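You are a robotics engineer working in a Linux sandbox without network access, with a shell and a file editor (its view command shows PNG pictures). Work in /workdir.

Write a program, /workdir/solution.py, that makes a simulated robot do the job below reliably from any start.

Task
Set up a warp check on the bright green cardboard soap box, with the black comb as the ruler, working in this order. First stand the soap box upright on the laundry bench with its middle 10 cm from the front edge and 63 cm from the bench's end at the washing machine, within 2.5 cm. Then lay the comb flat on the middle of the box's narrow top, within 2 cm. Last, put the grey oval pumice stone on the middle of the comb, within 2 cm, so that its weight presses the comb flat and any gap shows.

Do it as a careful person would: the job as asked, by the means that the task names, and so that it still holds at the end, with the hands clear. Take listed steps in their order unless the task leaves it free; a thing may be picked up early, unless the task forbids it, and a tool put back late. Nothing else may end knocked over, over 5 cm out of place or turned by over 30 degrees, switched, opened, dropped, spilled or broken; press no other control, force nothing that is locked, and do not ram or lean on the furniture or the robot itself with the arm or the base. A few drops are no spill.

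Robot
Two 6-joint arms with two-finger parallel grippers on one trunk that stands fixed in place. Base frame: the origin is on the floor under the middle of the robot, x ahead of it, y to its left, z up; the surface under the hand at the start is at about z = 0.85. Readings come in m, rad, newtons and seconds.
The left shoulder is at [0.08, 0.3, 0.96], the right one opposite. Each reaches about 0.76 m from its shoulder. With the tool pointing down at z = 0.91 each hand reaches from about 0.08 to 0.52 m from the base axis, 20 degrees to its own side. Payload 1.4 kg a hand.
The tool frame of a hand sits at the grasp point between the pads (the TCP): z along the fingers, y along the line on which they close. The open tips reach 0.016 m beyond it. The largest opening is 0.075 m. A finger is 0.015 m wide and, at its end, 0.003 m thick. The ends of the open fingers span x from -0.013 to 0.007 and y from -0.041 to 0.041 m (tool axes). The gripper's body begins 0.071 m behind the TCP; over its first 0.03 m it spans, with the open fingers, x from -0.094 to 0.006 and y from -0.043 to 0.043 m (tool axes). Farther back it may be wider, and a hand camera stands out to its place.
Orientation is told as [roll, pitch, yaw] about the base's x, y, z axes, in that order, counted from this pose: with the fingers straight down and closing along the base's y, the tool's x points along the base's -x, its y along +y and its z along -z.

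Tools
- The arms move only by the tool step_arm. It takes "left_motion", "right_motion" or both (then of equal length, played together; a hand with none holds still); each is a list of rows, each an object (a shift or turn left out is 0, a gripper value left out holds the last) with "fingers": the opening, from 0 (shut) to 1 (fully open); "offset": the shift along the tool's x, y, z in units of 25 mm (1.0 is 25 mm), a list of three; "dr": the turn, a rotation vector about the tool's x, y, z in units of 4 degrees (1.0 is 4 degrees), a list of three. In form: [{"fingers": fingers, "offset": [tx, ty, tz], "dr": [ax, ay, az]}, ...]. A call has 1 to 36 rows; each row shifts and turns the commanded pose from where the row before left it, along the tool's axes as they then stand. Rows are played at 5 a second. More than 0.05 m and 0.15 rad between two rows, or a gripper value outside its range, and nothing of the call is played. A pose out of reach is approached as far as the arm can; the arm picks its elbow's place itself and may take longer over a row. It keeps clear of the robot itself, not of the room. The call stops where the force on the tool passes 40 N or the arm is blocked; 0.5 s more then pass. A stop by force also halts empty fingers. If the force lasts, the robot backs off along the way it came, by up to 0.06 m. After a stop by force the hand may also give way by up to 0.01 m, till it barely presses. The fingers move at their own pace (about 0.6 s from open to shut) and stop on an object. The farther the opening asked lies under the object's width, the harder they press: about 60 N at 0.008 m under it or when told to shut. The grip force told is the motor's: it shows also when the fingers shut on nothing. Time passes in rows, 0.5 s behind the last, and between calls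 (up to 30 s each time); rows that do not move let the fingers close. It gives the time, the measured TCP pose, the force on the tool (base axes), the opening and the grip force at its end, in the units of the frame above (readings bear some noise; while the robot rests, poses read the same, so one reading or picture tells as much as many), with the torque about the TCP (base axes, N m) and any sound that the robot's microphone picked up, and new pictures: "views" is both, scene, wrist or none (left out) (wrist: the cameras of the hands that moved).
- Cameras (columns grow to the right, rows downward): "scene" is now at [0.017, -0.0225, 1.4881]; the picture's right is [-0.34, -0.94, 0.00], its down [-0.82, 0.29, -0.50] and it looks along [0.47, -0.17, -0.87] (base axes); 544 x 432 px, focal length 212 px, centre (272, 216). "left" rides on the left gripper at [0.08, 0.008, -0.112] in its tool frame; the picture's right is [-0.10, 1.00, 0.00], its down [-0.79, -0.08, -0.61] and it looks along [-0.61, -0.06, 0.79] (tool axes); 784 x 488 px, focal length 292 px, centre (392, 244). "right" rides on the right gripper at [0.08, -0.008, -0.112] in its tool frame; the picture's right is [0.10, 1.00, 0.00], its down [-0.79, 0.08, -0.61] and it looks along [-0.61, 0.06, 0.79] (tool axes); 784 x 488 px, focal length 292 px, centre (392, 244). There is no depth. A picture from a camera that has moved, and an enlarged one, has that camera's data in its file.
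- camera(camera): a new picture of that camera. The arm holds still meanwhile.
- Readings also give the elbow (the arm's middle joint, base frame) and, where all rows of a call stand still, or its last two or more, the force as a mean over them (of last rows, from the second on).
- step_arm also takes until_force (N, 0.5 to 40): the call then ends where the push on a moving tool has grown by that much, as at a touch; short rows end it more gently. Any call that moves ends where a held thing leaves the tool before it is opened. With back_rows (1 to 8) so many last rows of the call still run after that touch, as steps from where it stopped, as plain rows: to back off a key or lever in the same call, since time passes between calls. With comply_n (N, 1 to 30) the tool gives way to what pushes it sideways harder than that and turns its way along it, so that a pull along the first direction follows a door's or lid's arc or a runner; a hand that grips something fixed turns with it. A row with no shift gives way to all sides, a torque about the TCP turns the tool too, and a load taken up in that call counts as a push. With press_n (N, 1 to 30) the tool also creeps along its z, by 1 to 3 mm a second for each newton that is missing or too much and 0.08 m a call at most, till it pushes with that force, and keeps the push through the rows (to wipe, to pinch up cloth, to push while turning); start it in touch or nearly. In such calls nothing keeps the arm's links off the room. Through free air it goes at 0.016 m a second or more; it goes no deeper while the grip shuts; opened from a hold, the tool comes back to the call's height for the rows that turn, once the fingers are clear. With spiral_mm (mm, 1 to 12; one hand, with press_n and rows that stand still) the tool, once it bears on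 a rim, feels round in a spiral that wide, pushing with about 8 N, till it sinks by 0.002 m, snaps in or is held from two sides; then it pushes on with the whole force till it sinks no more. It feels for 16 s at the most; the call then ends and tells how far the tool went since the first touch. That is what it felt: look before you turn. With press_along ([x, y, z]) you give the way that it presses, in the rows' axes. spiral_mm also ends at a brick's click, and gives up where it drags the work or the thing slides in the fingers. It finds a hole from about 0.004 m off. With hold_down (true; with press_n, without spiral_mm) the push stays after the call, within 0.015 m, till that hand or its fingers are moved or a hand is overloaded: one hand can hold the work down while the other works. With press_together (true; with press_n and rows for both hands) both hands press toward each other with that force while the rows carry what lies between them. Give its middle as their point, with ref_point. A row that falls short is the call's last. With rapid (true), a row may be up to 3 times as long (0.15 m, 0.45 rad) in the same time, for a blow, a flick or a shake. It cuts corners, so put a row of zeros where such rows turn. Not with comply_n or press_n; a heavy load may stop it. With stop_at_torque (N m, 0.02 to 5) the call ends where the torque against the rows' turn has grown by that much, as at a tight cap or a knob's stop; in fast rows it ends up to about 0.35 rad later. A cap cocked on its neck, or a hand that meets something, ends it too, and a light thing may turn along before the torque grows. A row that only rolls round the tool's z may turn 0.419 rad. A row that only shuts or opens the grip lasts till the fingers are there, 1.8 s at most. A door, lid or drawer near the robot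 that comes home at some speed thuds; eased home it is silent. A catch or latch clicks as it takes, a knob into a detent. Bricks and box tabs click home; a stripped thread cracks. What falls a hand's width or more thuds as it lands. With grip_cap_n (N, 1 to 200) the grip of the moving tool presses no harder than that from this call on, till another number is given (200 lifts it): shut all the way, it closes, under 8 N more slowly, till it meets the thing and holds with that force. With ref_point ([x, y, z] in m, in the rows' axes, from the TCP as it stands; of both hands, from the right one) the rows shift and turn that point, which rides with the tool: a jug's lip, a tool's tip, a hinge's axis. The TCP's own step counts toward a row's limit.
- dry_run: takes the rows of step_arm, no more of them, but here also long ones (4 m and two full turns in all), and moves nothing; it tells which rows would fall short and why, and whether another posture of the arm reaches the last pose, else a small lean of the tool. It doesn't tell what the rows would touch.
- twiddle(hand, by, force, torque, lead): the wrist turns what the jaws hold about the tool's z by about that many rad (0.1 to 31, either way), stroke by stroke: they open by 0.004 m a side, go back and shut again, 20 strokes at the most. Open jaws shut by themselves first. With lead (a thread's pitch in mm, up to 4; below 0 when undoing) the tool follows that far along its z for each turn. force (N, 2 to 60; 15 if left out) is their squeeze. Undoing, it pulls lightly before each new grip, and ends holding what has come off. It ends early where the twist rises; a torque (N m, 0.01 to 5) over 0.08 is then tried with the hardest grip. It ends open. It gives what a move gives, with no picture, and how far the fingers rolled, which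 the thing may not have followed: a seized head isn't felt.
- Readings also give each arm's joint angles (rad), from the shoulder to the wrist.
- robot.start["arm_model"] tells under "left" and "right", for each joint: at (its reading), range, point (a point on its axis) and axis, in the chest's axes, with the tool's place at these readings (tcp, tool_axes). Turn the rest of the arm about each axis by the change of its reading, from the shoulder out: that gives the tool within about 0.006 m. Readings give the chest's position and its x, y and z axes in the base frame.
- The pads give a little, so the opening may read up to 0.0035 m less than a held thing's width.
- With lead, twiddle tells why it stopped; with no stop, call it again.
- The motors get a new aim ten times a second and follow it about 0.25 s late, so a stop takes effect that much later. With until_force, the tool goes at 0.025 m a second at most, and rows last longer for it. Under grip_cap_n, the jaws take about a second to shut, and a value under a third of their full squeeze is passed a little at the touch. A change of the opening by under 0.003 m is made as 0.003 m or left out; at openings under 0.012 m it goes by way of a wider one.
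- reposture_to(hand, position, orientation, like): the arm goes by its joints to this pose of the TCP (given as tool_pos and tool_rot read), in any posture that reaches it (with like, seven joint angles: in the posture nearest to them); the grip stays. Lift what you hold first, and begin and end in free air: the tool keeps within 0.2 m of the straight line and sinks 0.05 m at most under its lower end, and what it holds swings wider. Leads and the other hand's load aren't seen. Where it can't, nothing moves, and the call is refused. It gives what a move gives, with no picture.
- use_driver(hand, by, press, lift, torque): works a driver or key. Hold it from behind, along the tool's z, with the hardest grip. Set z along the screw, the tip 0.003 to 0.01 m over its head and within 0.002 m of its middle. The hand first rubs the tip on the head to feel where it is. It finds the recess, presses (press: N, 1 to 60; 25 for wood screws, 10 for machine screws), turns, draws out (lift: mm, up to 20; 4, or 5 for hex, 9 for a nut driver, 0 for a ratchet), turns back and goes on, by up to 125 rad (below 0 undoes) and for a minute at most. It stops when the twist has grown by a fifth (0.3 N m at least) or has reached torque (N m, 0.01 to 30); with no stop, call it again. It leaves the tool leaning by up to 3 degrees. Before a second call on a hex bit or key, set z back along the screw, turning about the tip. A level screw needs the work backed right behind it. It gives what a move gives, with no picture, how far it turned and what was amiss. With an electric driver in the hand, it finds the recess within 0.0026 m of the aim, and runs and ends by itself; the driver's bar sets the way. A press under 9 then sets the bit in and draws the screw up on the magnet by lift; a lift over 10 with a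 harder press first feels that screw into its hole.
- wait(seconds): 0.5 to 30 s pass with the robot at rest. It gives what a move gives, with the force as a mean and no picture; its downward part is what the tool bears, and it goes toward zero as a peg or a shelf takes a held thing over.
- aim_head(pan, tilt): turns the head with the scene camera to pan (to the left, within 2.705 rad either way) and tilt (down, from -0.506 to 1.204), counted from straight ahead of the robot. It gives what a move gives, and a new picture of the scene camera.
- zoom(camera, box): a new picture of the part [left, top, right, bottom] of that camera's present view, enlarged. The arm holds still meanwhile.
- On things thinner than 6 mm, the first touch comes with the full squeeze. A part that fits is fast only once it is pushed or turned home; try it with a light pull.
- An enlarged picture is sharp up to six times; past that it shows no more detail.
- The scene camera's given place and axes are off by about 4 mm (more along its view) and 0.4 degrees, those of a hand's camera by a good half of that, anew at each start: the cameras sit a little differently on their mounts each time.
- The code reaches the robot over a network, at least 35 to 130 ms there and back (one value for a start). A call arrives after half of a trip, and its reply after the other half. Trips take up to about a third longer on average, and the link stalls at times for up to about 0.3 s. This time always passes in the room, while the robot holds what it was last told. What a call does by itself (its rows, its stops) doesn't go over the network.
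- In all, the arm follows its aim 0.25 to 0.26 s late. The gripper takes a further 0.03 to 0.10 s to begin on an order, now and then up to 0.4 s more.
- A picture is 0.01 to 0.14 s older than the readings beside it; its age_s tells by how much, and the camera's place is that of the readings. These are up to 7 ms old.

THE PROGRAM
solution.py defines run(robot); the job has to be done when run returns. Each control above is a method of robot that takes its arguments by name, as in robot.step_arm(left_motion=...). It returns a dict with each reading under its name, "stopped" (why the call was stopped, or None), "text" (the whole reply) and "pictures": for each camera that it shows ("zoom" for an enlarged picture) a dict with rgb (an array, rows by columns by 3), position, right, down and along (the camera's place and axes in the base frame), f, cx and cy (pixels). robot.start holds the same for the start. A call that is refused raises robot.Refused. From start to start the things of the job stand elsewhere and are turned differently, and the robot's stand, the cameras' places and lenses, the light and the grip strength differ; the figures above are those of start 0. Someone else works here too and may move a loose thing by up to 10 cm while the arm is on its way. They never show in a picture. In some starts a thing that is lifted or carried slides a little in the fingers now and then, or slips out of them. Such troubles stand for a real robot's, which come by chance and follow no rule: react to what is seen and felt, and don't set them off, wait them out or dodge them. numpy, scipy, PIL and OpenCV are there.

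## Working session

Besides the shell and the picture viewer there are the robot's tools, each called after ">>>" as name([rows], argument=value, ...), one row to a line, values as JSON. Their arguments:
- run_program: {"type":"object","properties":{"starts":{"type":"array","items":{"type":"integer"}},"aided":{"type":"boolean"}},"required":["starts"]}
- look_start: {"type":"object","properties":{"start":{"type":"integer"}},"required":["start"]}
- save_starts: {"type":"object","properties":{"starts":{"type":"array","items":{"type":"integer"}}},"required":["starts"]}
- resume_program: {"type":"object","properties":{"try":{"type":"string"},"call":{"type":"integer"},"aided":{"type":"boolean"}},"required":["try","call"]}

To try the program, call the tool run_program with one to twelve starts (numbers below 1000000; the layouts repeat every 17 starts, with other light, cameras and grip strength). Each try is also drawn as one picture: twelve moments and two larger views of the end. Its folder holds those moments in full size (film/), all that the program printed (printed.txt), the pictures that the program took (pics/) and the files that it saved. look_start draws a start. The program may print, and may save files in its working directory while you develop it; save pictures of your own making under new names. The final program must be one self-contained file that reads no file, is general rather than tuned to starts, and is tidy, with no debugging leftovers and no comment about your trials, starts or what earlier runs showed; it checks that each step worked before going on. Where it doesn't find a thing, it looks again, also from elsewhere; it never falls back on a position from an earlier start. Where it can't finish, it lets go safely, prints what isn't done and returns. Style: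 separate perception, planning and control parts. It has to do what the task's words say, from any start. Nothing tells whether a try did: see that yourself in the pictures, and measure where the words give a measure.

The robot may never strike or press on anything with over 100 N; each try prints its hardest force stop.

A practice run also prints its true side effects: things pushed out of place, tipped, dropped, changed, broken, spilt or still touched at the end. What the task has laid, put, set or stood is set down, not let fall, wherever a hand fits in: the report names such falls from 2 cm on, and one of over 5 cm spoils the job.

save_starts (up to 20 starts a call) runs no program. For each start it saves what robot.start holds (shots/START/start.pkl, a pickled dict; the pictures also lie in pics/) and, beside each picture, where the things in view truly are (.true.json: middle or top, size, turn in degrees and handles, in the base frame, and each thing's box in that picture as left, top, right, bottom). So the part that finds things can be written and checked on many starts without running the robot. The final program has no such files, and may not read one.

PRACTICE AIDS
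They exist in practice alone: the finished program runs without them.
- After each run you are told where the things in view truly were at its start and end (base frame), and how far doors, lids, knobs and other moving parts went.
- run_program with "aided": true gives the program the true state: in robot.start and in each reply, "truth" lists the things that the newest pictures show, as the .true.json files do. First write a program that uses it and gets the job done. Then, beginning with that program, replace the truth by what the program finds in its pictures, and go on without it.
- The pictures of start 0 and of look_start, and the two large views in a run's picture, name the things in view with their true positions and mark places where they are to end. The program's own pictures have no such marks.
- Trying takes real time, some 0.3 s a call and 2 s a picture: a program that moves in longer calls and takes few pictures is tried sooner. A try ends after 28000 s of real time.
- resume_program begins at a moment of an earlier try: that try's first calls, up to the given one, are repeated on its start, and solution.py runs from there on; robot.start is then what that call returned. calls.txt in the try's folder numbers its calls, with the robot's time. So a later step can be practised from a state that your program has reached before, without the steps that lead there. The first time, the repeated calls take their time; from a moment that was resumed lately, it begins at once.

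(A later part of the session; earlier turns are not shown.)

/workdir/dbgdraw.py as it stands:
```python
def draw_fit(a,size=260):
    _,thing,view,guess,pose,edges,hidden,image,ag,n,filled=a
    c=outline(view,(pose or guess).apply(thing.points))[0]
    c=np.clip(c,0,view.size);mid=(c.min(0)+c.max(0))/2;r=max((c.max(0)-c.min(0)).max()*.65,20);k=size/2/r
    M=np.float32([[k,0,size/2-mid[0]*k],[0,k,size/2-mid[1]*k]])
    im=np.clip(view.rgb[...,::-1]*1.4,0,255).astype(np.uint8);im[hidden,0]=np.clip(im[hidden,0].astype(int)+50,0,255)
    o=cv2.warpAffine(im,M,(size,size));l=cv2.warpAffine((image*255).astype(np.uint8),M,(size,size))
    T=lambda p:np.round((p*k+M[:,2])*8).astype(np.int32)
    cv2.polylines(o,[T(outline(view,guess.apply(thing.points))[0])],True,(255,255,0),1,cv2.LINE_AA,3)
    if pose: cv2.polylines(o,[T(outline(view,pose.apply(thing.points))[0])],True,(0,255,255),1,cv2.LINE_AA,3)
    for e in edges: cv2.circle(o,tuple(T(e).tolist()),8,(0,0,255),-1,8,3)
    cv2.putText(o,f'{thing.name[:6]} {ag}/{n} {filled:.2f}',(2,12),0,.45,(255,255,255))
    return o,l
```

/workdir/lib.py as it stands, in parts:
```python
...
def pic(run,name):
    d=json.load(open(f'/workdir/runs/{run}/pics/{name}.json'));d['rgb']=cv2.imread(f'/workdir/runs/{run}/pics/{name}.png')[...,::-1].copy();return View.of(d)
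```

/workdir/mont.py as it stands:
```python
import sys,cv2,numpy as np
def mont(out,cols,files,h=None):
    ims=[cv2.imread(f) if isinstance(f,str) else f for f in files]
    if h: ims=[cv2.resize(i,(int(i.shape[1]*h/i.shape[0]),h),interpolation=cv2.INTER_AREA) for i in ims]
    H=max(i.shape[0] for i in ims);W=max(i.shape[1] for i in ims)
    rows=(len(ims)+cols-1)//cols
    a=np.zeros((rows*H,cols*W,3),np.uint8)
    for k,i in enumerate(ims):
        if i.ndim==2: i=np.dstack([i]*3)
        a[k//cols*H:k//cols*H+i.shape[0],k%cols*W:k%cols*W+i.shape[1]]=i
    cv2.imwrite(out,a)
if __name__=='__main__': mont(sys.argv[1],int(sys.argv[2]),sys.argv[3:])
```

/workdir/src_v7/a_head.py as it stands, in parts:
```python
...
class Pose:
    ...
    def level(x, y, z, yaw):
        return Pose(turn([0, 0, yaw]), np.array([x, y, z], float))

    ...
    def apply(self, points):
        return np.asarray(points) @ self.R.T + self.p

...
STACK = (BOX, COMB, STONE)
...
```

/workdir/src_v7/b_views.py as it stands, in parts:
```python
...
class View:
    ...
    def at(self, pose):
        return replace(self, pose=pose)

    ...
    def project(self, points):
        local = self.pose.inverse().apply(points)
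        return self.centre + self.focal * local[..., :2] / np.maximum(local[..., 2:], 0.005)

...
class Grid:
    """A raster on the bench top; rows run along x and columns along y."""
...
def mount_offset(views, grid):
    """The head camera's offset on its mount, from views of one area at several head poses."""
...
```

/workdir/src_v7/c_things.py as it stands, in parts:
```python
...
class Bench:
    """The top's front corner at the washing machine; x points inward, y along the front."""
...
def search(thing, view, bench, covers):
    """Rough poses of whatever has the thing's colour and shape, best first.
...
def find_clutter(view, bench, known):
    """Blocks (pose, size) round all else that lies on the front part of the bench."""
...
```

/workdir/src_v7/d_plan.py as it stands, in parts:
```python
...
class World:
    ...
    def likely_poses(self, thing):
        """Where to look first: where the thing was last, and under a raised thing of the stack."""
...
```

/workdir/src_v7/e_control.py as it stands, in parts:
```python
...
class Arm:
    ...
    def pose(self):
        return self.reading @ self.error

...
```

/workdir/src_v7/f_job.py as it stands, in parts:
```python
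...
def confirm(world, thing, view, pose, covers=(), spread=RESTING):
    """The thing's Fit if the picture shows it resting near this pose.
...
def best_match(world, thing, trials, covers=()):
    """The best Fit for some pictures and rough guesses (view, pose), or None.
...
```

>>> run_program(starts=[88,89,90,91,92,93,94,95,96,97,98,99])

```text
start 88: the program ran to its end; ended at 204 s after 107 calls; force stops 0; side effects: none; picture: runs/021_start88/film.png
truly, at the start (base frame, m): soap box middle [0.506, -0.042, 0.879], turned 0.0 degrees; laundry bench top [0.72, -0.005, 0.85], turned -90.0 degrees; comb middle [0.498, -0.31, 0.852], turned 0.0 degrees; pumice stone middle [0.485, 0.277, 0.864], turned 0.0 degrees; olive soap bar middle [0.67, -0.24, 0.865], turned -96.0 degrees; reading glasses middle [0.675, 0.37, 0.858], turned -86.0 degrees; bangle middle [0.68, 0.22, 0.854], turned -90.0 degrees; dosing cup middle [0.69, -0.36, 0.899], turned -90.0 degrees; finger ring middle [0.65, 0.14, 0.854], turned -90.0 degrees; cleaning cloth middle [0.487, -0.592, 0.851], its own corners [[0.371, -0.483, 0.851], [0.377, -0.701, 0.851], [0.597, -0.696, 0.851], [0.591, -0.478, 0.851]], 100% lying open; stain brush middle [0.665, -0.13, 0.867], turned -82.0 degrees; top peg drawer middle [0.571, 0.52, 0.656], slid to 0.0 (shut 0.0, open 0.43); rechargeable battery middle [0.66, -0.036, 0.857], turned -90.0 degrees; rechargeable battery middle [0.675, 0.044, 0.857], turned -90.0 degrees; capsule bowl middle [0.71, -0.52, 0.876], turned -90.0 degrees; top mending drawer middle [0.571, 0.04, 0.656], slid to 0.0 (shut 0.0, open 0.43)
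truly, at the end (base frame, m): soap box middle [0.447, -0.147, 0.879], turned 0.0 degrees; laundry bench top [0.72, -0.005, 0.85], turned -90.0 degrees; comb middle [0.443, -0.145, 0.91], turned 0.0 degrees; pumice stone middle [0.446, -0.147, 0.926], turned 0.0 degrees; cleaning cloth middle [0.487, -0.592, 0.851], its own corners [[0.371, -0.483, 0.851], [0.377, -0.701, 0.851], [0.597, -0.696, 0.851], [0.591, -0.478, 0.851]], 100% lying open
truly, parts that move: top peg drawer slides from 0 (shut) to 430 (open) mm: 0 at the start, 0 to 0 on the way, 0 at the end; top mending drawer slides from 0 (shut) to 430 (open) mm: 0 at the start, 0 to 0 on the way, 0 at the end; right arm of the reading glasses turns from 0 (shut) to 92 (open) degrees: -0 at the start, -0 to -0 on the way, -0 at the end; left arm of the reading glasses turns from 0 (shut) to 92 (open) degrees: -0 at the start, -0 to -0 on the way, -0 at the end; ultrasonic start button slides from 0 (shut) to 3 (open) mm: -0 at the start, -0 to -0 on the way, -0 at the end; hand washer crank turns from 0 (shut) to 360 (open) degrees: 0 at the start, 0 to 0 on the way, 0 at the end; left charger spring contact slides from 0 (shut) to 4 (open) mm: -0 at the start, -0 to -0 on the way, -0 at the end; dosing scale tare button slides from 0 (shut) to 2 (open) mm: -0 at the start, -0 to -0 on the way, -0 at the end
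Looking again: the pumice stone is no longer where it was.
The warp check is set up.

start 89: the program ran to its end; ended at 191 s after 100 calls; force stops 0; side effects: none; picture: runs/021_start89/film.png
truly, at the start (base frame, m): soap box middle [0.546, -0.056, 0.879], turned 0.0 degrees; laundry bench top [0.72, -0.055, 0.85], turned -90.0 degrees; comb middle [0.423, -0.402, 0.852], turned 0.0 degrees; pumice stone middle [0.512, 0.207, 0.864], turned 0.0 degrees; olive soap bar middle [0.67, -0.29, 0.865], turned -96.0 degrees; reading glasses middle [0.675, 0.32, 0.858], turned -86.0 degrees; right arm of the reading glasses middle [0.681, 0.321, 0.865], turned to -0.0 degrees (shut 0.0, open 92.0); left arm of the reading glasses middle [0.681, 0.32, 0.859], turned to -0.0 degrees (shut 0.0, open 92.0); stain brush middle [0.665, -0.18, 0.867], turned -82.0 degrees; dosing cup middle [0.69, -0.41, 0.899], turned -90.0 degrees; bangle middle [0.68, 0.17, 0.854], turned -90.0 degrees; finger ring middle [0.65, 0.09, 0.854], turned -90.0 degrees; top peg drawer middle [0.571, 0.47, 0.656], slid to 0.0 (shut 0.0, open 0.43); rechargeable battery middle [0.66, -0.086, 0.857], turned -90.0 degrees; cleaning cloth middle [0.487, -0.642, 0.851], its own corners [[0.371, -0.533, 0.851], [0.377, -0.751, 0.851], [0.597, -0.746, 0.851], [0.591, -0.528, 0.851]], 100% lying open; hand washer crank middle [0.685, 0.55, 0.967], turned to 0.0 degrees (shut 0.0, open 360.0)
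truly, at the end (base frame, m): soap box middle [0.448, -0.197, 0.879], turned 1.0 degrees; laundry bench top [0.72, -0.055, 0.85], turned -90.0 degrees; comb middle [0.446, -0.196, 0.91], turned 0.0 degrees; pumice stone middle [0.448, -0.197, 0.926], turned 0.0 degrees; cleaning cloth middle [0.487, -0.642, 0.851], its own corners [[0.371, -0.533, 0.851], [0.377, -0.751, 0.851], [0.597, -0.746, 0.851], [0.591, -0.528, 0.851]], 100% lying open
truly, parts that move: right arm of the reading glasses turns from 0 (shut) to 92 (open) degrees: -0 at the start, -0 to -0 on the way, -0 at the end; left arm of the reading glasses turns from 0 (shut) to 92 (open) degrees: -0 at the start, -0 to -0 on the way, -0 at the end; top peg drawer slides from 0 (shut) to 430 (open) mm: 0 at the start, 0 to 0 on the way, 0 at the end; hand washer crank turns from 0 (shut) to 360 (open) degrees: 0 at the start, 0 to 0 on the way, 0 at the end; ultrasonic start button slides from 0 (shut) to 3 (open) mm: -0 at the start, -0 to -0 on the way, -0 at the end; top mending drawer slides from 0 (shut) to 430 (open) mm: 0 at the start, 0 to 0 on the way, 0 at the end; right charger spring contact slides from 0 (shut) to 4 (open) mm: -0 at the start, -0 to -0 on the way, -0 at the end; left charger spring contact slides from 0 (shut) to 4 (open) mm: -0 at the start, -0 to -0 on the way, -0 at the end
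The warp check is set up.

start 90: the program ran to its end; ended at 790 s after 415 calls; force stops 0; side effects: none; picture: runs/021_start90/film.png
truly, at the start (base frame, m): soap box middle [0.473, -0.012, 0.879], turned 0.0 degrees; laundry bench top [0.72, -0.005, 0.85], turned -90.0 degrees; comb middle [0.534, -0.27, 0.852], turned 0.0 degrees; pumice stone middle [0.552, 0.14, 0.864], turned 0.0 degrees; olive soap bar middle [0.67, -0.24, 0.865], turned -96.0 degrees; reading glasses middle [0.675, 0.37, 0.858], turned -86.0 degrees; bangle middle [0.68, 0.22, 0.854], turned -90.0 degrees; dosing cup middle [0.69, -0.36, 0.899], turned -90.0 degrees; finger ring middle [0.65, 0.14, 0.854], turned -90.0 degrees; cleaning cloth middle [0.487, -0.592, 0.851], its own corners [[0.371, -0.483, 0.851], [0.377, -0.701, 0.851], [0.597, -0.696, 0.851], [0.591, -0.478, 0.851]], 100% lying open; stain brush middle [0.665, -0.13, 0.867], turned -82.0 degrees; top peg drawer middle [0.571, 0.52, 0.656], slid to 0.0 (shut 0.0, open 0.43); rechargeable battery middle [0.66, -0.036, 0.857], turned -90.0 degrees; rechargeable battery middle [0.675, 0.044, 0.857], turned -90.0 degrees; capsule bowl middle [0.71, -0.52, 0.876], turned -90.0 degrees; top mending drawer middle [0.571, 0.04, 0.656], slid to 0.0 (shut 0.0, open 0.43)
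truly, at the end (base frame, m): soap box middle [0.449, -0.147, 0.879], turned 0.0 degrees; laundry bench top [0.72, -0.005, 0.85], turned -90.0 degrees; comb middle [0.447, -0.147, 0.91], turned 0.0 degrees; pumice stone middle [0.449, -0.148, 0.926], turned 0.0 degrees; cleaning cloth middle [0.487, -0.592, 0.851], its own corners [[0.371, -0.483, 0.851], [0.377, -0.701, 0.851], [0.597, -0.696, 0.851], [0.591, -0.478, 0.851]], 100% lying open
truly, parts that move: top peg drawer slides from 0 (shut) to 430 (open) mm: 0 at the start, 0 to 0 on the way, 0 at the end; top mending drawer slides from 0 (shut) to 430 (open) mm: 0 at the start, 0 to 0 on the way, 0 at the end; ultrasonic start button slides from 0 (shut) to 3 (open) mm: -0 at the start, -0 to -0 on the way, -0 at the end; hand washer crank turns from 0 (shut) to 360 (open) degrees: 0 at the start, 0 to 0 on the way, 0 at the end; right arm of the reading glasses turns from 0 (shut) to 92 (open) degrees: -0 at the start, -0 to -0 on the way, -0 at the end; left arm of the reading glasses turns from 0 (shut) to 92 (open) degrees: -0 at the start, -0 to -0 on the way, -0 at the end; dosing scale tare button slides from 0 (shut) to 2 (open) mm: -0 at the start, -0 to -0 on the way, -0 at the end; left charger spring contact slides from 0 (shut) to 4 (open) mm: -0 at the start, -0 to -0 on the way, -0 at the end
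Looking again: the right arm stopped: stopped in row 10 (right hand): the held thing left the tool; the commanded pose is now the measured one.
Looking again: the right arm stopped: stopped in row 6 (right hand): the held thing left the tool; the commanded pose is now the measured one.
The warp check is set up.

start 91: the program ran to its end; ended at 197 s after 100 calls; force stops 0; side effects: none; picture: runs/021_start91/film.png
truly, at the start (base frame, m): soap box middle [0.507, -0.049, 0.879], turned 0.0 degrees; laundry bench top [0.72, -0.005, 0.85], turned -90.0 degrees; comb middle [0.5, -0.407, 0.852], turned 0.0 degrees; pumice stone middle [0.42, 0.214, 0.864], turned 0.0 degrees; olive soap bar middle [0.67, -0.24, 0.865], turned -96.0 degrees; reading glasses middle [0.675, 0.37, 0.858], turned -86.0 degrees; bangle middle [0.68, 0.22, 0.854], turned -90.0 degrees; dosing cup middle [0.69, -0.36, 0.899], turned -90.0 degrees; finger ring middle [0.65, 0.14, 0.854], turned -90.0 degrees; cleaning cloth middle [0.487, -0.592, 0.851], its own corners [[0.371, -0.483, 0.851], [0.377, -0.701, 0.851], [0.597, -0.696, 0.851], [0.591, -0.478, 0.851]], 100% lying open; stain brush middle [0.665, -0.13, 0.867], turned -82.0 degrees; top peg drawer middle [0.571, 0.52, 0.656], slid to 0.0 (shut 0.0, open 0.43); rechargeable battery middle [0.675, 0.044, 0.857], turned -90.0 degrees; rechargeable battery middle [0.66, -0.036, 0.857], turned -90.0 degrees; capsule bowl middle [0.71, -0.52, 0.876], turned -90.0 degrees; top mending drawer middle [0.571, 0.04, 0.656], slid to 0.0 (shut 0.0, open 0.43)
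truly, at the end (base frame, m): soap box middle [0.449, -0.147, 0.879], turned 0.0 degrees; laundry bench top [0.72, -0.005, 0.85], turned -90.0 degrees; comb middle [0.446, -0.147, 0.91], turned 0.0 degrees; pumice stone middle [0.448, -0.147, 0.926], turned 0.0 degrees; cleaning cloth middle [0.487, -0.592, 0.851], its own corners [[0.371, -0.483, 0.851], [0.377, -0.701, 0.851], [0.597, -0.696, 0.851], [0.591, -0.478, 0.851]], 100% lying open
truly, parts that move: top peg drawer slides from 0 (shut) to 430 (open) mm: 0 at the start, 0 to 0 on the way, 0 at the end; top mending drawer slides from 0 (shut) to 430 (open) mm: 0 at the start, 0 to 0 on the way, 0 at the end; ultrasonic start button slides from 0 (shut) to 3 (open) mm: -0 at the start, -0 to -0 on the way, -0 at the end; hand washer crank turns from 0 (shut) to 360 (open) degrees: 0 at the start, 0 to 0 on the way, 0 at the end; right charger spring contact slides from 0 (shut) to 4 (open) mm: -0 at the start, -0 to -0 on the way, -0 at the end; left charger spring contact slides from 0 (shut) to 4 (open) mm: -0 at the start, -0 to -0 on the way, -0 at the end; dosing scale tare button slides from 0 (shut) to 2 (open) mm: -0 at the start, -0 to -0 on the way, -0 at the end; left detergent cupboard door turns from 0 (shut) to 105 (open) degrees: 0 at the start, 0 to 0 on the way, 0 at the end
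The warp check is set up.

start 92: the program ran to its end; ended at 172 s after 89 calls; force stops 0; side effects: none; picture: runs/021_start92/film.png
truly, at the start (base frame, m): soap box middle [0.407, 0.035, 0.879], turned 0.0 degrees; laundry bench top [0.67, 0.045, 0.85], turned -90.0 degrees; comb middle [0.467, -0.254, 0.852], turned 0.0 degrees; pumice stone middle [0.498, 0.352, 0.864], turned 0.0 degrees; bangle middle [0.63, 0.27, 0.854], turned -90.0 degrees; dosing cup middle [0.64, -0.31, 0.899], turned -90.0 degrees; cleaning cloth middle [0.437, -0.542, 0.851], its own corners [[0.321, -0.433, 0.851], [0.327, -0.651, 0.851], [0.547, -0.646, 0.851], [0.541, -0.428, 0.851]], 100% lying open; olive soap bar middle [0.62, -0.19, 0.865], turned -96.0 degrees; reading glasses middle [0.625, 0.42, 0.858], turned -86.0 degrees; rechargeable battery middle [0.625, 0.094, 0.857], turned -90.0 degrees; stain brush middle [0.615, -0.08, 0.867], turned -82.0 degrees; capsule bowl middle [0.66, -0.47, 0.876], turned -90.0 degrees; top mending drawer middle [0.521, 0.09, 0.656], slid to 0.0 (shut 0.0, open 0.43); rechargeable battery middle [0.61, 0.014, 0.857], turned -90.0 degrees; top peg drawer middle [0.521, 0.57, 0.656], slid to 0.0 (shut 0.0, open 0.43); dosing scale tare button middle [0.794, -0.285, 0.869], slid to -0.0 (shut 0.0, open 0.002)
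truly, at the end (base frame, m): soap box middle [0.399, -0.096, 0.879], turned 0.0 degrees; laundry bench top [0.67, 0.045, 0.85], turned -90.0 degrees; comb middle [0.398, -0.096, 0.91], turned 0.0 degrees; pumice stone middle [0.399, -0.097, 0.926], turned -17.0 degrees; cleaning cloth middle [0.437, -0.542, 0.851], its own corners [[0.321, -0.433, 0.851], [0.327, -0.651, 0.851], [0.547, -0.646, 0.851], [0.541, -0.428, 0.851]], 100% lying open
truly, parts that move: top mending drawer slides from 0 (shut) to 430 (open) mm: 0 at the start, 0 to 0 on the way, 0 at the end; top peg drawer slides from 0 (shut) to 430 (open) mm: 0 at the start, 0 to 0 on the way, 0 at the end; dosing scale tare button slides from 0 (shut) to 2 (open) mm: -0 at the start, -0 to -0 on the way, -0 at the end; ultrasonic start button slides from 0 (shut) to 3 (open) mm: -0 at the start, -0 to -0 on the way, -0 at the end; left arm of the reading glasses turns from 0 (shut) to 92 (open) degrees: -0 at the start, -0 to -0 on the way, -0 at the end; ultrasonic bath lid turns from 0 (shut) to 105 (open) degrees: -0 at the start, -0 to -0 on the way, -0 at the end; hand washer crank turns from 0 (shut) to 360 (open) degrees: 0 at the start, 0 to 0 on the way, 0 at the end; right charger spring contact slides from 0 (shut) to 4 (open) mm: -0 at the start, -0 to -0 on the way, -0 at the end
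Looking again: the pumice stone is no longer where it was.
The warp check is set up.

start 93: the program ran to its end; ended at 210 s after 109 calls; force stops 0; side effects: none; picture: runs/021_start93/film.png
truly, at the start (base frame, m): soap box middle [0.523, 0.015, 0.879], turned 0.0 degrees; laundry bench top [0.77, -0.005, 0.85], turned -90.0 degrees; comb middle [0.546, -0.374, 0.852], turned 0.0 degrees; pumice stone middle [0.503, 0.215, 0.864], turned 0.0 degrees; cleaning cloth middle [0.537, -0.592, 0.851], its own corners [[0.421, -0.483, 0.851], [0.427, -0.701, 0.851], [0.647, -0.696, 0.851], [0.641, -0.478, 0.851]], 100% lying open; olive soap bar middle [0.72, -0.24, 0.865], turned -96.0 degrees; reading glasses middle [0.725, 0.37, 0.858], turned -86.0 degrees; bangle middle [0.73, 0.22, 0.854], turned -90.0 degrees; finger ring middle [0.7, 0.14, 0.854], turned -90.0 degrees; dosing cup middle [0.74, -0.36, 0.899], turned -90.0 degrees; stain brush middle [0.715, -0.13, 0.867], turned -82.0 degrees; top peg drawer middle [0.621, 0.52, 0.656], slid to 0.0 (shut 0.0, open 0.43); rechargeable battery middle [0.71, -0.036, 0.857], turned -90.0 degrees; top mending drawer middle [0.621, 0.04, 0.656], slid to 0.0 (shut 0.0, open 0.43); rechargeable battery middle [0.725, 0.044, 0.857], turned -90.0 degrees; capsule bowl middle [0.76, -0.52, 0.876], turned -90.0 degrees
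truly, at the end (base frame, m): soap box middle [0.499, -0.147, 0.879], turned 0.0 degrees; laundry bench top [0.77, -0.005, 0.85], turned -90.0 degrees; comb middle [0.497, -0.145, 0.91], turned 0.0 degrees; pumice stone middle [0.499, -0.148, 0.926], turned 0.0 degrees
truly, parts that move: top peg drawer slides from 0 (shut) to 430 (open) mm: 0 at the start, 0 to 0 on the way, 0 at the end; top mending drawer slides from 0 (shut) to 430 (open) mm: 0 at the start, 0 to 0 on the way, 0 at the end; right arm of the reading glasses turns from 0 (shut) to 92 (open) degrees: -0 at the start, -0 to -0 on the way, -0 at the end; left arm of the reading glasses turns from 0 (shut) to 92 (open) degrees: -0 at the start, -0 to -0 on the way, -0 at the end; ultrasonic start button slides from 0 (shut) to 3 (open) mm: -0 at the start, -0 to -0 on the way, -0 at the end; right charger spring contact slides from 0 (shut) to 4 (open) mm: -0 at the start, -0 to -0 on the way, -0 at the end; dosing scale tare button slides from 0 (shut) to 2 (open) mm: -0 at the start, -0 to -0 on the way, -0 at the end; left detergent cupboard door turns from 0 (shut) to 105 (open) degrees: 0 at the start, 0 to 0 on the way, 0 at the end
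Looking again: the pumice stone is no longer where it was.
The warp check is set up.

start 94: the program ran to its end; ended at 213 s after 113 calls; force stops 0; side effects: none; picture: runs/021_start94/film.png
truly, at the start (base frame, m): soap box middle [0.467, 0.015, 0.879], turned 0.0 degrees; laundry bench top [0.72, -0.005, 0.85], turned -90.0 degrees; comb middle [0.433, -0.222, 0.852], turned 0.0 degrees; pumice stone middle [0.569, 0.173, 0.864], turned 0.0 degrees; olive soap bar middle [0.67, -0.24, 0.865], turned -96.0 degrees; reading glasses middle [0.675, 0.37, 0.858], turned -86.0 degrees; bangle middle [0.68, 0.22, 0.854], turned -90.0 degrees; finger ring middle [0.65, 0.14, 0.854], turned -90.0 degrees; dosing cup middle [0.69, -0.36, 0.899], turned -90.0 degrees; cleaning cloth middle [0.487, -0.592, 0.851], its own corners [[0.371, -0.483, 0.851], [0.377, -0.701, 0.851], [0.597, -0.696, 0.851], [0.591, -0.478, 0.851]], 100% lying open; stain brush middle [0.665, -0.13, 0.867], turned -82.0 degrees; top peg drawer middle [0.571, 0.52, 0.656], slid to 0.0 (shut 0.0, open 0.43); rechargeable battery middle [0.66, -0.036, 0.857], turned -90.0 degrees; rechargeable battery middle [0.675, 0.044, 0.857], turned -90.0 degrees; capsule bowl middle [0.71, -0.52, 0.876], turned -90.0 degrees; top mending drawer middle [0.571, 0.04, 0.656], slid to 0.0 (shut 0.0, open 0.43)
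truly, at the end (base frame, m): soap box middle [0.447, -0.147, 0.879], turned 1.0 degrees; laundry bench top [0.72, -0.005, 0.85], turned -90.0 degrees; comb middle [0.445, -0.146, 0.91], turned 1.0 degrees; pumice stone middle [0.446, -0.146, 0.926], turned 3.0 degrees; cleaning cloth middle [0.487, -0.592, 0.851], its own corners [[0.371, -0.483, 0.851], [0.377, -0.701, 0.851], [0.597, -0.696, 0.851], [0.591, -0.478, 0.851]], 100% lying open
truly, parts that move: top peg drawer slides from 0 (shut) to 430 (open) mm: 0 at the start, 0 to 0 on the way, 0 at the end; top mending drawer slides from 0 (shut) to 430 (open) mm: 0 at the start, 0 to 0 on the way, 0 at the end; right arm of the reading glasses turns from 0 (shut) to 92 (open) degrees: -0 at the start, -0 to -0 on the way, -0 at the end; left arm of the reading glasses turns from 0 (shut) to 92 (open) degrees: -0 at the start, -0 to -0 on the way, -0 at the end; ultrasonic start button slides from 0 (shut) to 3 (open) mm: -0 at the start, -0 to -0 on the way, -0 at the end; hand washer crank turns from 0 (shut) to 360 (open) degrees: 0 at the start, 0 to 0 on the way, 0 at the end; dosing scale tare button slides from 0 (shut) to 2 (open) mm: -0 at the start, -0 to -0 on the way, -0 at the end; left detergent cupboard door turns from 0 (shut) to 105 (open) degrees: 0 at the start, 0 to 0 on the way, 0 at the end
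Looking again: the soap box is no longer where it was.
The warp check is set up.

start 95: the program ran to its end; ended at 150 s after 81 calls; force stops 0; side effects: none; picture: runs/021_start95/film.png
truly, at the start (base frame, m): soap box middle [0.456, 0.04, 0.879], turned 0.0 degrees; laundry bench top [0.67, 0.045, 0.85], turned -90.0 degrees; comb middle [0.391, -0.288, 0.852], turned 0.0 degrees; pumice stone middle [0.38, 0.131, 0.864], turned 0.0 degrees; bangle middle [0.63, 0.27, 0.854], turned -90.0 degrees; dosing cup middle [0.64, -0.31, 0.899], turned -90.0 degrees; cleaning cloth middle [0.437, -0.542, 0.851], its own corners [[0.321, -0.433, 0.851], [0.327, -0.651, 0.851], [0.547, -0.646, 0.851], [0.541, -0.428, 0.851]], 100% lying open; olive soap bar middle [0.62, -0.19, 0.865], turned -96.0 degrees; reading glasses middle [0.625, 0.42, 0.858], turned -86.0 degrees; rechargeable battery middle [0.625, 0.094, 0.857], turned -90.0 degrees; capsule bowl middle [0.66, -0.47, 0.876], turned -90.0 degrees; stain brush middle [0.615, -0.08, 0.867], turned -82.0 degrees; top mending drawer middle [0.521, 0.09, 0.656], slid to 0.0 (shut 0.0, open 0.43); rechargeable battery middle [0.61, 0.014, 0.857], turned -90.0 degrees; top peg drawer middle [0.521, 0.57, 0.656], slid to 0.0 (shut 0.0, open 0.43); dosing scale tare button middle [0.794, -0.285, 0.869], slid to -0.0 (shut 0.0, open 0.002)
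truly, at the end (base frame, m): soap box middle [0.399, -0.097, 0.879], turned 1.0 degrees; laundry bench top [0.67, 0.045, 0.85], turned -90.0 degrees; comb middle [0.397, -0.096, 0.91], turned 0.0 degrees; pumice stone middle [0.4, -0.097, 0.926], turned 1.0 degrees; cleaning cloth middle [0.437, -0.542, 0.851], its own corners [[0.321, -0.433, 0.851], [0.327, -0.651, 0.851], [0.547, -0.646, 0.851], [0.541, -0.428, 0.851]], 100% lying open
truly, parts that move: top mending drawer slides from 0 (shut) to 430 (open) mm: 0 at the start, 0 to 0 on the way, 0 at the end; top peg drawer slides from 0 (shut) to 430 (open) mm: 0 at the start, 0 to 0 on the way, 0 at the end; dosing scale tare button slides from 0 (shut) to 2 (open) mm: -0 at the start, -0 to -0 on the way, -0 at the end; left arm of the reading glasses turns from 0 (shut) to 92 (open) degrees: -0 at the start, -0 to -0 on the way, -0 at the end; ultrasonic bath lid turns from 0 (shut) to 105 (open) degrees: -0 at the start, -0 to -0 on the way, -0 at the end; hand washer crank turns from 0 (shut) to 360 (open) degrees: 0 at the start, 0 to 0 on the way, 0 at the end; right charger spring contact slides from 0 (shut) to 4 (open) mm: -0 at the start, -0 to -0 on the way, -0 at the end; right arm of the reading glasses turns from 0 (shut) to 92 (open) degrees: -0 at the start, -0 to -0 on the way, -0 at the end
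The warp check is set up.

start 96: the program ran to its end; ended at 191 s after 101 calls; force stops 0; side effects: none; picture: runs/021_start96/film.png
truly, at the start (base frame, m): soap box middle [0.544, -0.039, 0.879], turned 0.0 degrees; laundry bench top [0.72, -0.005, 0.85], turned -90.0 degrees; comb middle [0.452, -0.35, 0.852], turned 0.0 degrees; pumice stone middle [0.585, 0.287, 0.864], turned 0.0 degrees; olive soap bar middle [0.67, -0.24, 0.865], turned -96.0 degrees; reading glasses middle [0.675, 0.37, 0.858], turned -86.0 degrees; bangle middle [0.68, 0.22, 0.854], turned -90.0 degrees; dosing cup middle [0.69, -0.36, 0.899], turned -90.0 degrees; finger ring middle [0.65, 0.14, 0.854], turned -90.0 degrees; cleaning cloth middle [0.487, -0.592, 0.851], its own corners [[0.371, -0.483, 0.851], [0.377, -0.701, 0.851], [0.597, -0.696, 0.851], [0.591, -0.478, 0.851]], 100% lying open; stain brush middle [0.665, -0.13, 0.867], turned -82.0 degrees; top peg drawer middle [0.571, 0.52, 0.656], slid to 0.0 (shut 0.0, open 0.43); rechargeable battery middle [0.66, -0.036, 0.857], turned -90.0 degrees; rechargeable battery middle [0.675, 0.044, 0.857], turned -90.0 degrees; capsule bowl middle [0.71, -0.52, 0.876], turned -90.0 degrees; top mending drawer middle [0.571, 0.04, 0.656], slid to 0.0 (shut 0.0, open 0.43)
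truly, at the end (base frame, m): soap box middle [0.446, -0.147, 0.879], turned 1.0 degrees; laundry bench top [0.72, -0.005, 0.85], turned -90.0 degrees; comb middle [0.444, -0.148, 0.91], turned 0.0 degrees; pumice stone middle [0.446, -0.149, 0.926], turned 0.0 degrees; cleaning cloth middle [0.487, -0.592, 0.851], its own corners [[0.371, -0.483, 0.851], [0.377, -0.701, 0.851], [0.597, -0.696, 0.851], [0.591, -0.478, 0.851]], 100% lying open
truly, parts that move: top peg drawer slides from 0 (shut) to 430 (open) mm: 0 at the start, 0 to 0 on the way, 0 at the end; top mending drawer slides from 0 (shut) to 430 (open) mm: 0 at the start, 0 to 0 on the way, 0 at the end; right arm of the reading glasses turns from 0 (shut) to 92 (open) degrees: -0 at the start, -0 to -0 on the way, -0 at the end; left arm of the reading glasses turns from 0 (shut) to 92 (open) degrees: -0 at the start, -0 to -0 on the way, -0 at the end; ultrasonic start button slides from 0 (shut) to 3 (open) mm: -0 at the start, -0 to -0 on the way, -0 at the end; hand washer crank turns from 0 (shut) to 360 (open) degrees: 0 at the start, 0 to 0 on the way, 0 at the end; right charger spring contact slides from 0 (shut) to 4 (open) mm: -0 at the start, -0 to -0 on the way, -0 at the end; left charger spring contact slides from 0 (shut) to 4 (open) mm: -0 at the start, -0 to -0 on the way, -0 at the end
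The warp check is set up.

start 97: the program ran to its end; ended at 219 s after 119 calls; force stops 0; side effects: none; picture: runs/021_start97/film.png
truly, at the start (base frame, m): soap box middle [0.583, -0.04, 0.879], turned 0.0 degrees; laundry bench top [0.77, -0.055, 0.85], turned -90.0 degrees; comb middle [0.527, -0.342, 0.852], turned 0.0 degrees; pumice stone middle [0.444, 0.142, 0.864], turned 0.0 degrees; olive soap bar middle [0.72, -0.29, 0.865], turned -96.0 degrees; reading glasses middle [0.725, 0.32, 0.858], turned -86.0 degrees; right arm of the reading glasses middle [0.731, 0.321, 0.865], turned to -0.0 degrees (shut 0.0, open 92.0); left arm of the reading glasses middle [0.731, 0.32, 0.859], turned to -0.0 degrees (shut 0.0, open 92.0); stain brush middle [0.715, -0.18, 0.867], turned -82.0 degrees; bangle middle [0.73, 0.17, 0.854], turned -90.0 degrees; dosing cup middle [0.74, -0.41, 0.899], turned -90.0 degrees; top peg drawer middle [0.621, 0.47, 0.656], slid to 0.0 (shut 0.0, open 0.43); cleaning cloth middle [0.537, -0.642, 0.851], its own corners [[0.421, -0.533, 0.851], [0.427, -0.751, 0.851], [0.647, -0.746, 0.851], [0.641, -0.528, 0.851]], 100% lying open; finger ring middle [0.7, 0.09, 0.854], turned -90.0 degrees; rechargeable battery middle [0.71, -0.086, 0.857], turned -90.0 degrees; hand washer crank middle [0.735, 0.55, 0.967], turned to 0.0 degrees (shut 0.0, open 360.0)
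truly, at the end (base frame, m): soap box middle [0.499, -0.197, 0.879], turned 0.0 degrees; laundry bench top [0.77, -0.055, 0.85], turned -90.0 degrees; comb middle [0.497, -0.196, 0.91], turned 0.0 degrees; pumice stone middle [0.5, -0.197, 0.926], turned 0.0 degrees
truly, parts that move: right arm of the reading glasses turns from 0 (shut) to 92 (open) degrees: -0 at the start, -0 to -0 on the way, -0 at the end; left arm of the reading glasses turns from 0 (shut) to 92 (open) degrees: -0 at the start, -0 to -0 on the way, -0 at the end; top peg drawer slides from 0 (shut) to 430 (open) mm: 0 at the start, 0 to 0 on the way, 0 at the end; hand washer crank turns from 0 (shut) to 360 (open) degrees: 0 at the start, 0 to 0 on the way, 0 at the end; ultrasonic start button slides from 0 (shut) to 3 (open) mm: -0 at the start, -0 to -0 on the way, -0 at the end; top mending drawer slides from 0 (shut) to 430 (open) mm: 0 at the start, 0 to 0 on the way, 0 at the end; right charger spring contact slides from 0 (shut) to 4 (open) mm: -0 at the start, -0 to -0 on the way, -0 at the end; dosing scale tare button slides from 0 (shut) to 2 (open) mm: -0 at the start, -0 to -0 on the way, -0 at the end
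Looking again: the left arm stopped: stopped in row 6 (left hand): the held thing left the tool; the commanded pose is now the measured one.
The warp check is set up.

start 98: the program ran to its end; ended at 241 s after 124 calls; force stops 0; side effects: none; picture: runs/021_start98/film.png
truly, at the start (base frame, m): soap box middle [0.564, -0.007, 0.879], turned 0.0 degrees; laundry bench top [0.77, -0.005, 0.85], turned -90.0 degrees; comb middle [0.58, -0.353, 0.852], turned 0.0 degrees; pumice stone middle [0.569, 0.281, 0.864], turned 0.0 degrees; cleaning cloth middle [0.537, -0.592, 0.851], its own corners [[0.421, -0.483, 0.851], [0.427, -0.701, 0.851], [0.647, -0.696, 0.851], [0.641, -0.478, 0.851]], 100% lying open; olive soap bar middle [0.72, -0.24, 0.865], turned -96.0 degrees; reading glasses middle [0.725, 0.37, 0.858], turned -86.0 degrees; bangle middle [0.73, 0.22, 0.854], turned -90.0 degrees; dosing cup middle [0.74, -0.36, 0.899], turned -90.0 degrees; stain brush middle [0.715, -0.13, 0.867], turned -82.0 degrees; top peg drawer middle [0.621, 0.52, 0.656], slid to 0.0 (shut 0.0, open 0.43); top mending drawer middle [0.621, 0.04, 0.656], slid to 0.0 (shut 0.0, open 0.43); rechargeable battery middle [0.71, -0.036, 0.857], turned -90.0 degrees; rechargeable battery middle [0.725, 0.044, 0.857], turned -90.0 degrees; capsule bowl middle [0.76, -0.52, 0.876], turned -90.0 degrees; left detergent cupboard door middle [0.44, -0.343, 0.456], turned to 0.0 degrees (shut 0.0, open 105.0)
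truly, at the end (base frame, m): soap box middle [0.497, -0.146, 0.879], turned 0.0 degrees; laundry bench top [0.77, -0.005, 0.85], turned -90.0 degrees; comb middle [0.495, -0.144, 0.91], turned -1.0 degrees; pumice stone middle [0.498, -0.146, 0.926], turned 0.0 degrees
truly, parts that move: top peg drawer slides from 0 (shut) to 430 (open) mm: 0 at the start, 0 to 0 on the way, 0 at the end; top mending drawer slides from 0 (shut) to 430 (open) mm: 0 at the start, 0 to 0 on the way, 0 at the end; left detergent cupboard door turns from 0 (shut) to 105 (open) degrees: 0 at the start, 0 to 0 on the way, 0 at the end; right arm of the reading glasses turns from 0 (shut) to 92 (open) degrees: -0 at the start, -0 to -0 on the way, -0 at the end; left arm of the reading glasses turns from 0 (shut) to 92 (open) degrees: -0 at the start, -0 to -0 on the way, -0 at the end; ultrasonic start button slides from 0 (shut) to 3 (open) mm: -0 at the start, -0 to -0 on the way, -0 at the end; dosing scale tare button slides from 0 (shut) to 2 (open) mm: -0 at the start, -0 to -0 on the way, -0 at the end; right charger spring contact slides from 0 (shut) to 4 (open) mm: -0 at the start, -0 to -0 on the way, -0 at the end
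Looking again: the pumice stone is no longer where it was.
Looking again: the right arm stopped: stopped in row 6 (right hand): the held thing left the tool; the commanded pose is now the measured one.
The warp check is set up.

start 99: the program ran to its end; ended at 243 s after 127 calls; force stops 0; side effects: none; picture: runs/021_start99/film.png
truly, at the start (base frame, m): soap box middle [0.493, -0.076, 0.879], turned 0.0 degrees; laundry bench top [0.72, -0.055, 0.85], turned -90.0 degrees; comb middle [0.502, -0.423, 0.852], turned 0.0 degrees; pumice stone middle [0.446, 0.304, 0.864], turned 0.0 degrees; olive soap bar middle [0.67, -0.29, 0.865], turned -96.0 degrees; reading glasses middle [0.675, 0.32, 0.858], turned -86.0 degrees; right arm of the reading glasses middle [0.681, 0.321, 0.865], turned to -0.0 degrees (shut 0.0, open 92.0); left arm of the reading glasses middle [0.681, 0.32, 0.859], turned to -0.0 degrees (shut 0.0, open 92.0); stain brush middle [0.665, -0.18, 0.867], turned -82.0 degrees; bangle middle [0.68, 0.17, 0.854], turned -90.0 degrees; dosing cup middle [0.69, -0.41, 0.899], turned -90.0 degrees; finger ring middle [0.65, 0.09, 0.854], turned -90.0 degrees; top peg drawer middle [0.571, 0.47, 0.656], slid to 0.0 (shut 0.0, open 0.43); rechargeable battery middle [0.66, -0.086, 0.857], turned -90.0 degrees; cleaning cloth middle [0.487, -0.642, 0.851], its own corners [[0.371, -0.533, 0.851], [0.377, -0.751, 0.851], [0.597, -0.746, 0.851], [0.591, -0.528, 0.851]], 100% lying open; ultrasonic start button middle [0.786, 0.286, 0.883], slid to -0.0 (shut 0.0, open 0.003)
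truly, at the end (base frame, m): soap box middle [0.448, -0.197, 0.879], turned 0.0 degrees; laundry bench top [0.72, -0.055, 0.85], turned -90.0 degrees; comb middle [0.445, -0.196, 0.91], turned 0.0 degrees; pumice stone middle [0.448, -0.196, 0.926], turned 3.0 degrees
truly, parts that move: right arm of the reading glasses turns from 0 (shut) to 92 (open) degrees: -0 at the start, -0 to -0 on the way, -0 at the end; left arm of the reading glasses turns from 0 (shut) to 92 (open) degrees: -0 at the start, -0 to -0 on the way, -0 at the end; top peg drawer slides from 0 (shut) to 430 (open) mm: 0 at the start, 0 to 0 on the way, 0 at the end; ultrasonic start button slides from 0 (shut) to 3 (open) mm: -0 at the start, -0 to -0 on the way, -0 at the end; hand washer crank turns from 0 (shut) to 360 (open) degrees: 0 at the start, 0 to 0 on the way, 0 at the end; top mending drawer slides from 0 (shut) to 430 (open) mm: 0 at the start, 0 to 0 on the way, 0 at the end; left charger spring contact slides from 0 (shut) to 4 (open) mm: -0 at the start, -0 to -0 on the way, -0 at the end; right charger spring contact slides from 0 (shut) to 4 (open) mm: -0 at the start, -0 to -0 on the way, -0 at the end
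Looking again: the soap box is no longer where it was.
Looking again: the right arm stopped: stopped in row 7 (right hand): the held thing left the tool; the commanded pose is now the measured one.
The warp check is set up.
```

```bash
cd /workdir; head -c 1500 runs/021_start90/calls.txt; echo ...; wc -l runs/021_start90/calls.txt; ls runs/021_start90/ runs/021_start90/film
```

```text
1 2.2 s step_arm
2 4.4 s step_arm
3 8.4 s step_arm
4 12.4 s step_arm
5 13.6 s aim_head
6 13.6 s zoom
7 15.0 s aim_head
8 15.1 s zoom
9 16.7 s aim_head
10 16.8 s zoom
11 18.5 s aim_head
12 18.6 s zoom
13 20.6 s aim_head
14 20.7 s zoom
15 22.9 s zoom
16 24.4 s aim_head
17 24.5 s zoom
18 24.6 s zoom
19 24.7 s zoom
20 27.5 s zoom
21 27.7 s zoom
22 28.5 s zoom
23 28.5 s zoom
24 29.7 s zoom
25 29.8 s zoom
26 36.3 s step_arm
27 38.7 s step_arm
28 41.4 s step_arm
29 45.9 s step_arm
30 48.4 s step_arm
31 51.0 s step_arm
32 52.8 s step_arm
33 54.6 s step_arm
34 56.3 s step_arm
35 58.0 s step_arm
36 59.8 s step_arm
37 62.4 s step_arm
38 67.2 s step_arm
39 67.2 s zoom
40 67.3 s zoom
41 67.5 s zoom
42 67.7 s zoom
43 72.6 s step_arm
44 75.0 s step_arm
45 76.9 s step_arm
46 78.7 s step_arm
47 80.1 s step_arm
48 81.5 s step_arm
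49 84.2 s step_arm
50 87.5 s step_arm
51 90.0 s step_arm
52 92.1 s step_arm
53 94.0 s step_arm
54 96.0 s step_arm
55 97.6 s step_arm
56 99.4 s step_arm
57 104.2 s step_arm
58 104.3 s zoom
59 104.4 s zoom
60 104.6 s zoom
61 104.8 s zoom
62 110.8 s step_arm
63 113.6 s step_arm
64 115.6 s step_arm
65 118.2 s step_arm
66 120.2 s step_arm
67 121.5 s step_arm
68 122.9 s step_arm
69 126.3 s step_arm
70 129.6 s step_arm
71 132.1 s step_arm
72 133.9 s step_arm
73 135.7 s step_arm
74 137.5 s step_arm
75 139.1 s step_arm
76 140.7 s step_arm
77 142.9 s step_arm
78 148.9 s step_arm
79 149.0 s zoom
80 149.0 s zoom
81 149.2 s zoom
82 149.4 s zoom
83 155.6 s step_arm
84 158.2 s step_...
415 runs/021_start90/calls.txt
runs/021_start90/:
calls.txt
film
film.png
pics
printed.txt
solution.py

runs/021_start90/film:
00_0s.png
01_21s.png
02_55s.png
03_90s.png
04_134s.png
05_193s.png
06_268s.png
07_372s.png
08_516s.png
09_605s.png
10_710s.png
11_790s.png
```

View /workdir/runs/021_start90/film.png

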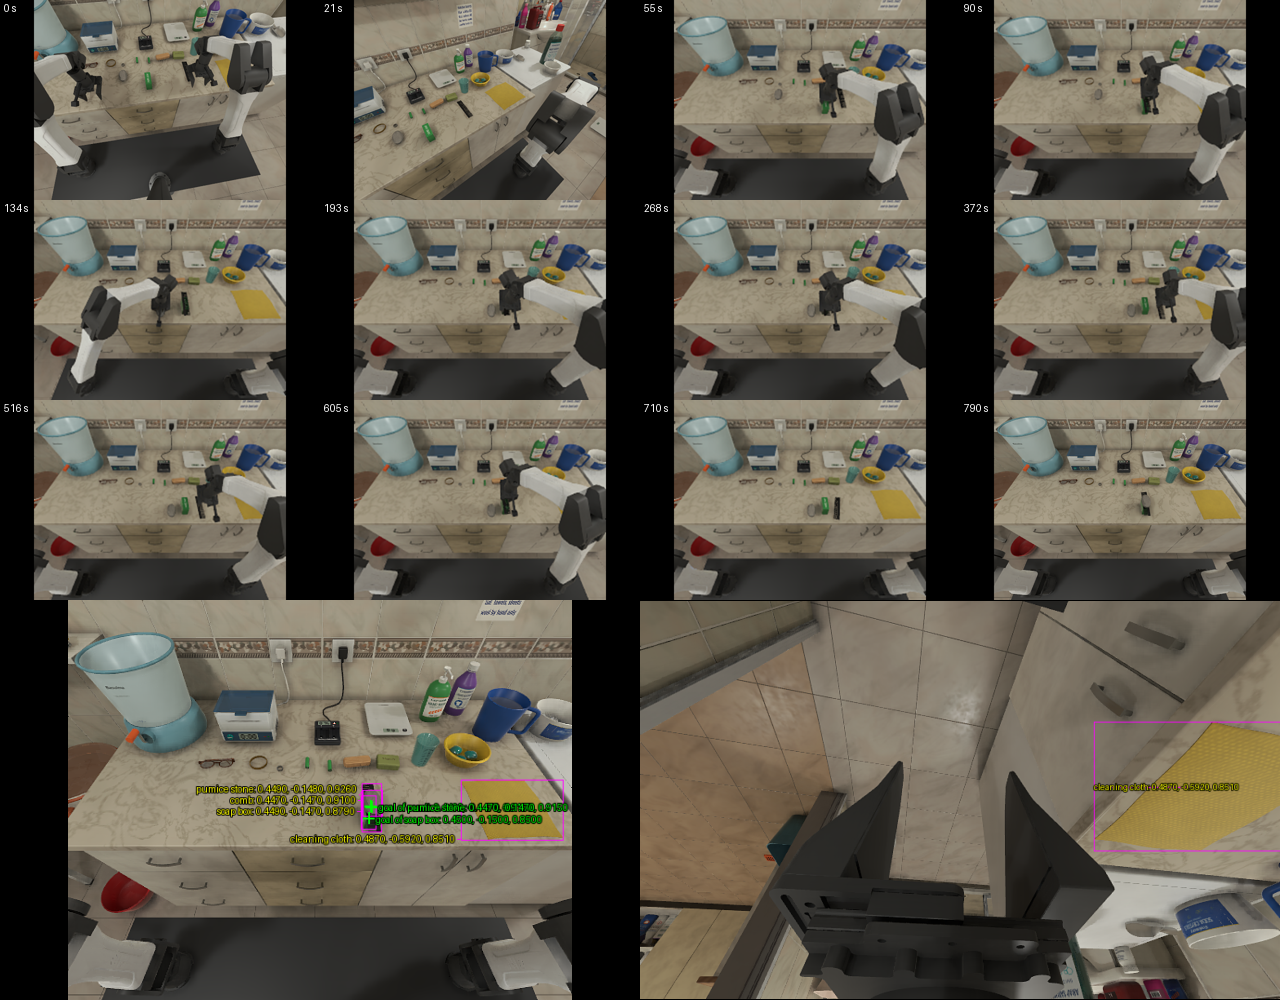

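```bash
cd /workdir && cat > t39.py <<'EOF'
from lib import *
import os
run='021_start90'
views=[pic(run,n) for n in ('007_zoom','009_zoom','011_zoom','013_zoom')]
off=mount_offset(views,Grid(0.3,0.72,-0.3,0.12))
C=lambda n:(lambda v:v.at(v.pose@off))(pic(run,n))
names=sorted(f[:-5] for f in os.listdir(f'runs/{run}/pics') if f.endswith('zoom.json'))
groups=[]
for n in names:
    k=int(n[:3])
    if k<21: continue
    if groups and k==int(groups[-1][-1][:3])+1: groups[-1].append(n)
    else: groups.append([n])
bench=Bench(Pose.level(.35,-.778,.85,0));w=World(bench,{},[]);out=[]
for g in groups:
    ov=C(g[0]);cl=[C(n) for n in g[1:]]
    def near(p): return min(cl,key=lambda v:np.linalg.norm(v.project(p)-v.size/2))
    for th in STACK[::-1]:
        gs=w.likely_poses(th);w.poses.pop(th,None)
        f=next(filter(None,(confirm(w,th,near(x.p),x) for x in gs)),None) or best_match(w,th,[(near(x.p),x) for x in search(th,ov,bench,())[:4]])
        if f: w.poses[th]=f.pose
    w.clutter=find_clutter(ov,bench,[p.apply(t.points) for t,p in w.poses.items()])
    print(g[0],len(g),{t.name[:4]:(p.p.round(4).tolist(),round(np.degrees(p.yaw),1)) for t,p in w.poses.items()},flush=True)
    out.append(({t.name:(p.R,p.p) for t,p in w.poses.items()},[(p.R,p.p,s) for p,s in w.clutter]))
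pickle.dump(out,open('/tmp/w90.pkl','wb'))
EOF
python3 t39.py 2>&1 | sed 's/np.float64//g'; cat t24.py
```

```text
021_zoom 5 {'pumi': ([0.5528, 0.1406, 0.864], (0.1)), 'comb': ([0.5356, -0.2686, 0.852], (-0.0)), 'soap': ([0.4736, -0.0112, 0.879], (-0.1))}
Traceback (most recent call last):
  File "/workdir/t39.py", line 20, in <module>
    f=next(filter(None,(confirm(w,th,near(x.p),x) for x in gs)),None) or best_match(w,th,[(near(x.p),x) for x in search(th,ov,bench,())[:4]])
      ~~~~^^^^^^^^^^^^^^^^^^^^^^^^^^^^^^^^^^^^^^^^^^^^^^^^^^^^^^^^^^^
  File "/workdir/t39.py", line 20, in <genexpr>
    f=next(filter(None,(confirm(w,th,near(x.p),x) for x in gs)),None) or best_match(w,th,[(near(x.p),x) for x in search(th,ov,bench,())[:4]])
                                     ~~~~^^^^^
  File "/workdir/t39.py", line 17, in near
    def near(p): return min(cl,key=lambda v:np.linalg.norm(v.project(p)-v.size/2))
                        ~~~^^^^^^^^^^^^^^^^^^^^^^^^^^^^^^^^^^^^^^^^^^^^^^^^^^^^^^^
ValueError: min() iterable argument is empty
from t23 import *
# things lying next to the stack (after a fall), any yaw
bad=0
for i in range(N):
    s=i%17;P,w=setup(s);victim=STACK[1+rng.integers(2)]
    for th in STACK[:STACK.index(victim)]: w=w.with_thing(th,w.goal(th))
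    while True:
        m=w.bench.mark;p=level_on(victim,m+np.r_[rng.uniform(-.06,.12),rng.uniform(-.12,.12),0],rng.normal(0,float(sys.argv[3])),BENCH_Z)
        if clearance(p.apply(THING_SKIN[victim]),w.blocks(victim)+w.clutter)>0.001: break
    w=w.with_thing(victim,p);o=[];t0=time.time();worst=0
    for k in range(14):
        th=next((x for x in STACK if w.miss(x)>.01),None)
        if th is None: break
        m=P.next_move(w,th)
        if m is None: o.append('NONE');break
        o.append(f"{m.hand[0]}{m.thing.name[:1]}"+('' if m.merit>-3 else f'({m.merit:.0f})'));w=w.with_thing(m.thing,m.goal)
    f=o[-1]=='NONE' or k==13;bad+=f
    if f or len(o)>4: print(s,victim.name[:4],((p.p-w.bench.mark)*1000)[:2].round(),round(np.degrees(p.yaw)),*o,f'{time.time()-t0:.0f}s','FAIL' if f else '')
print(bad,N)
```

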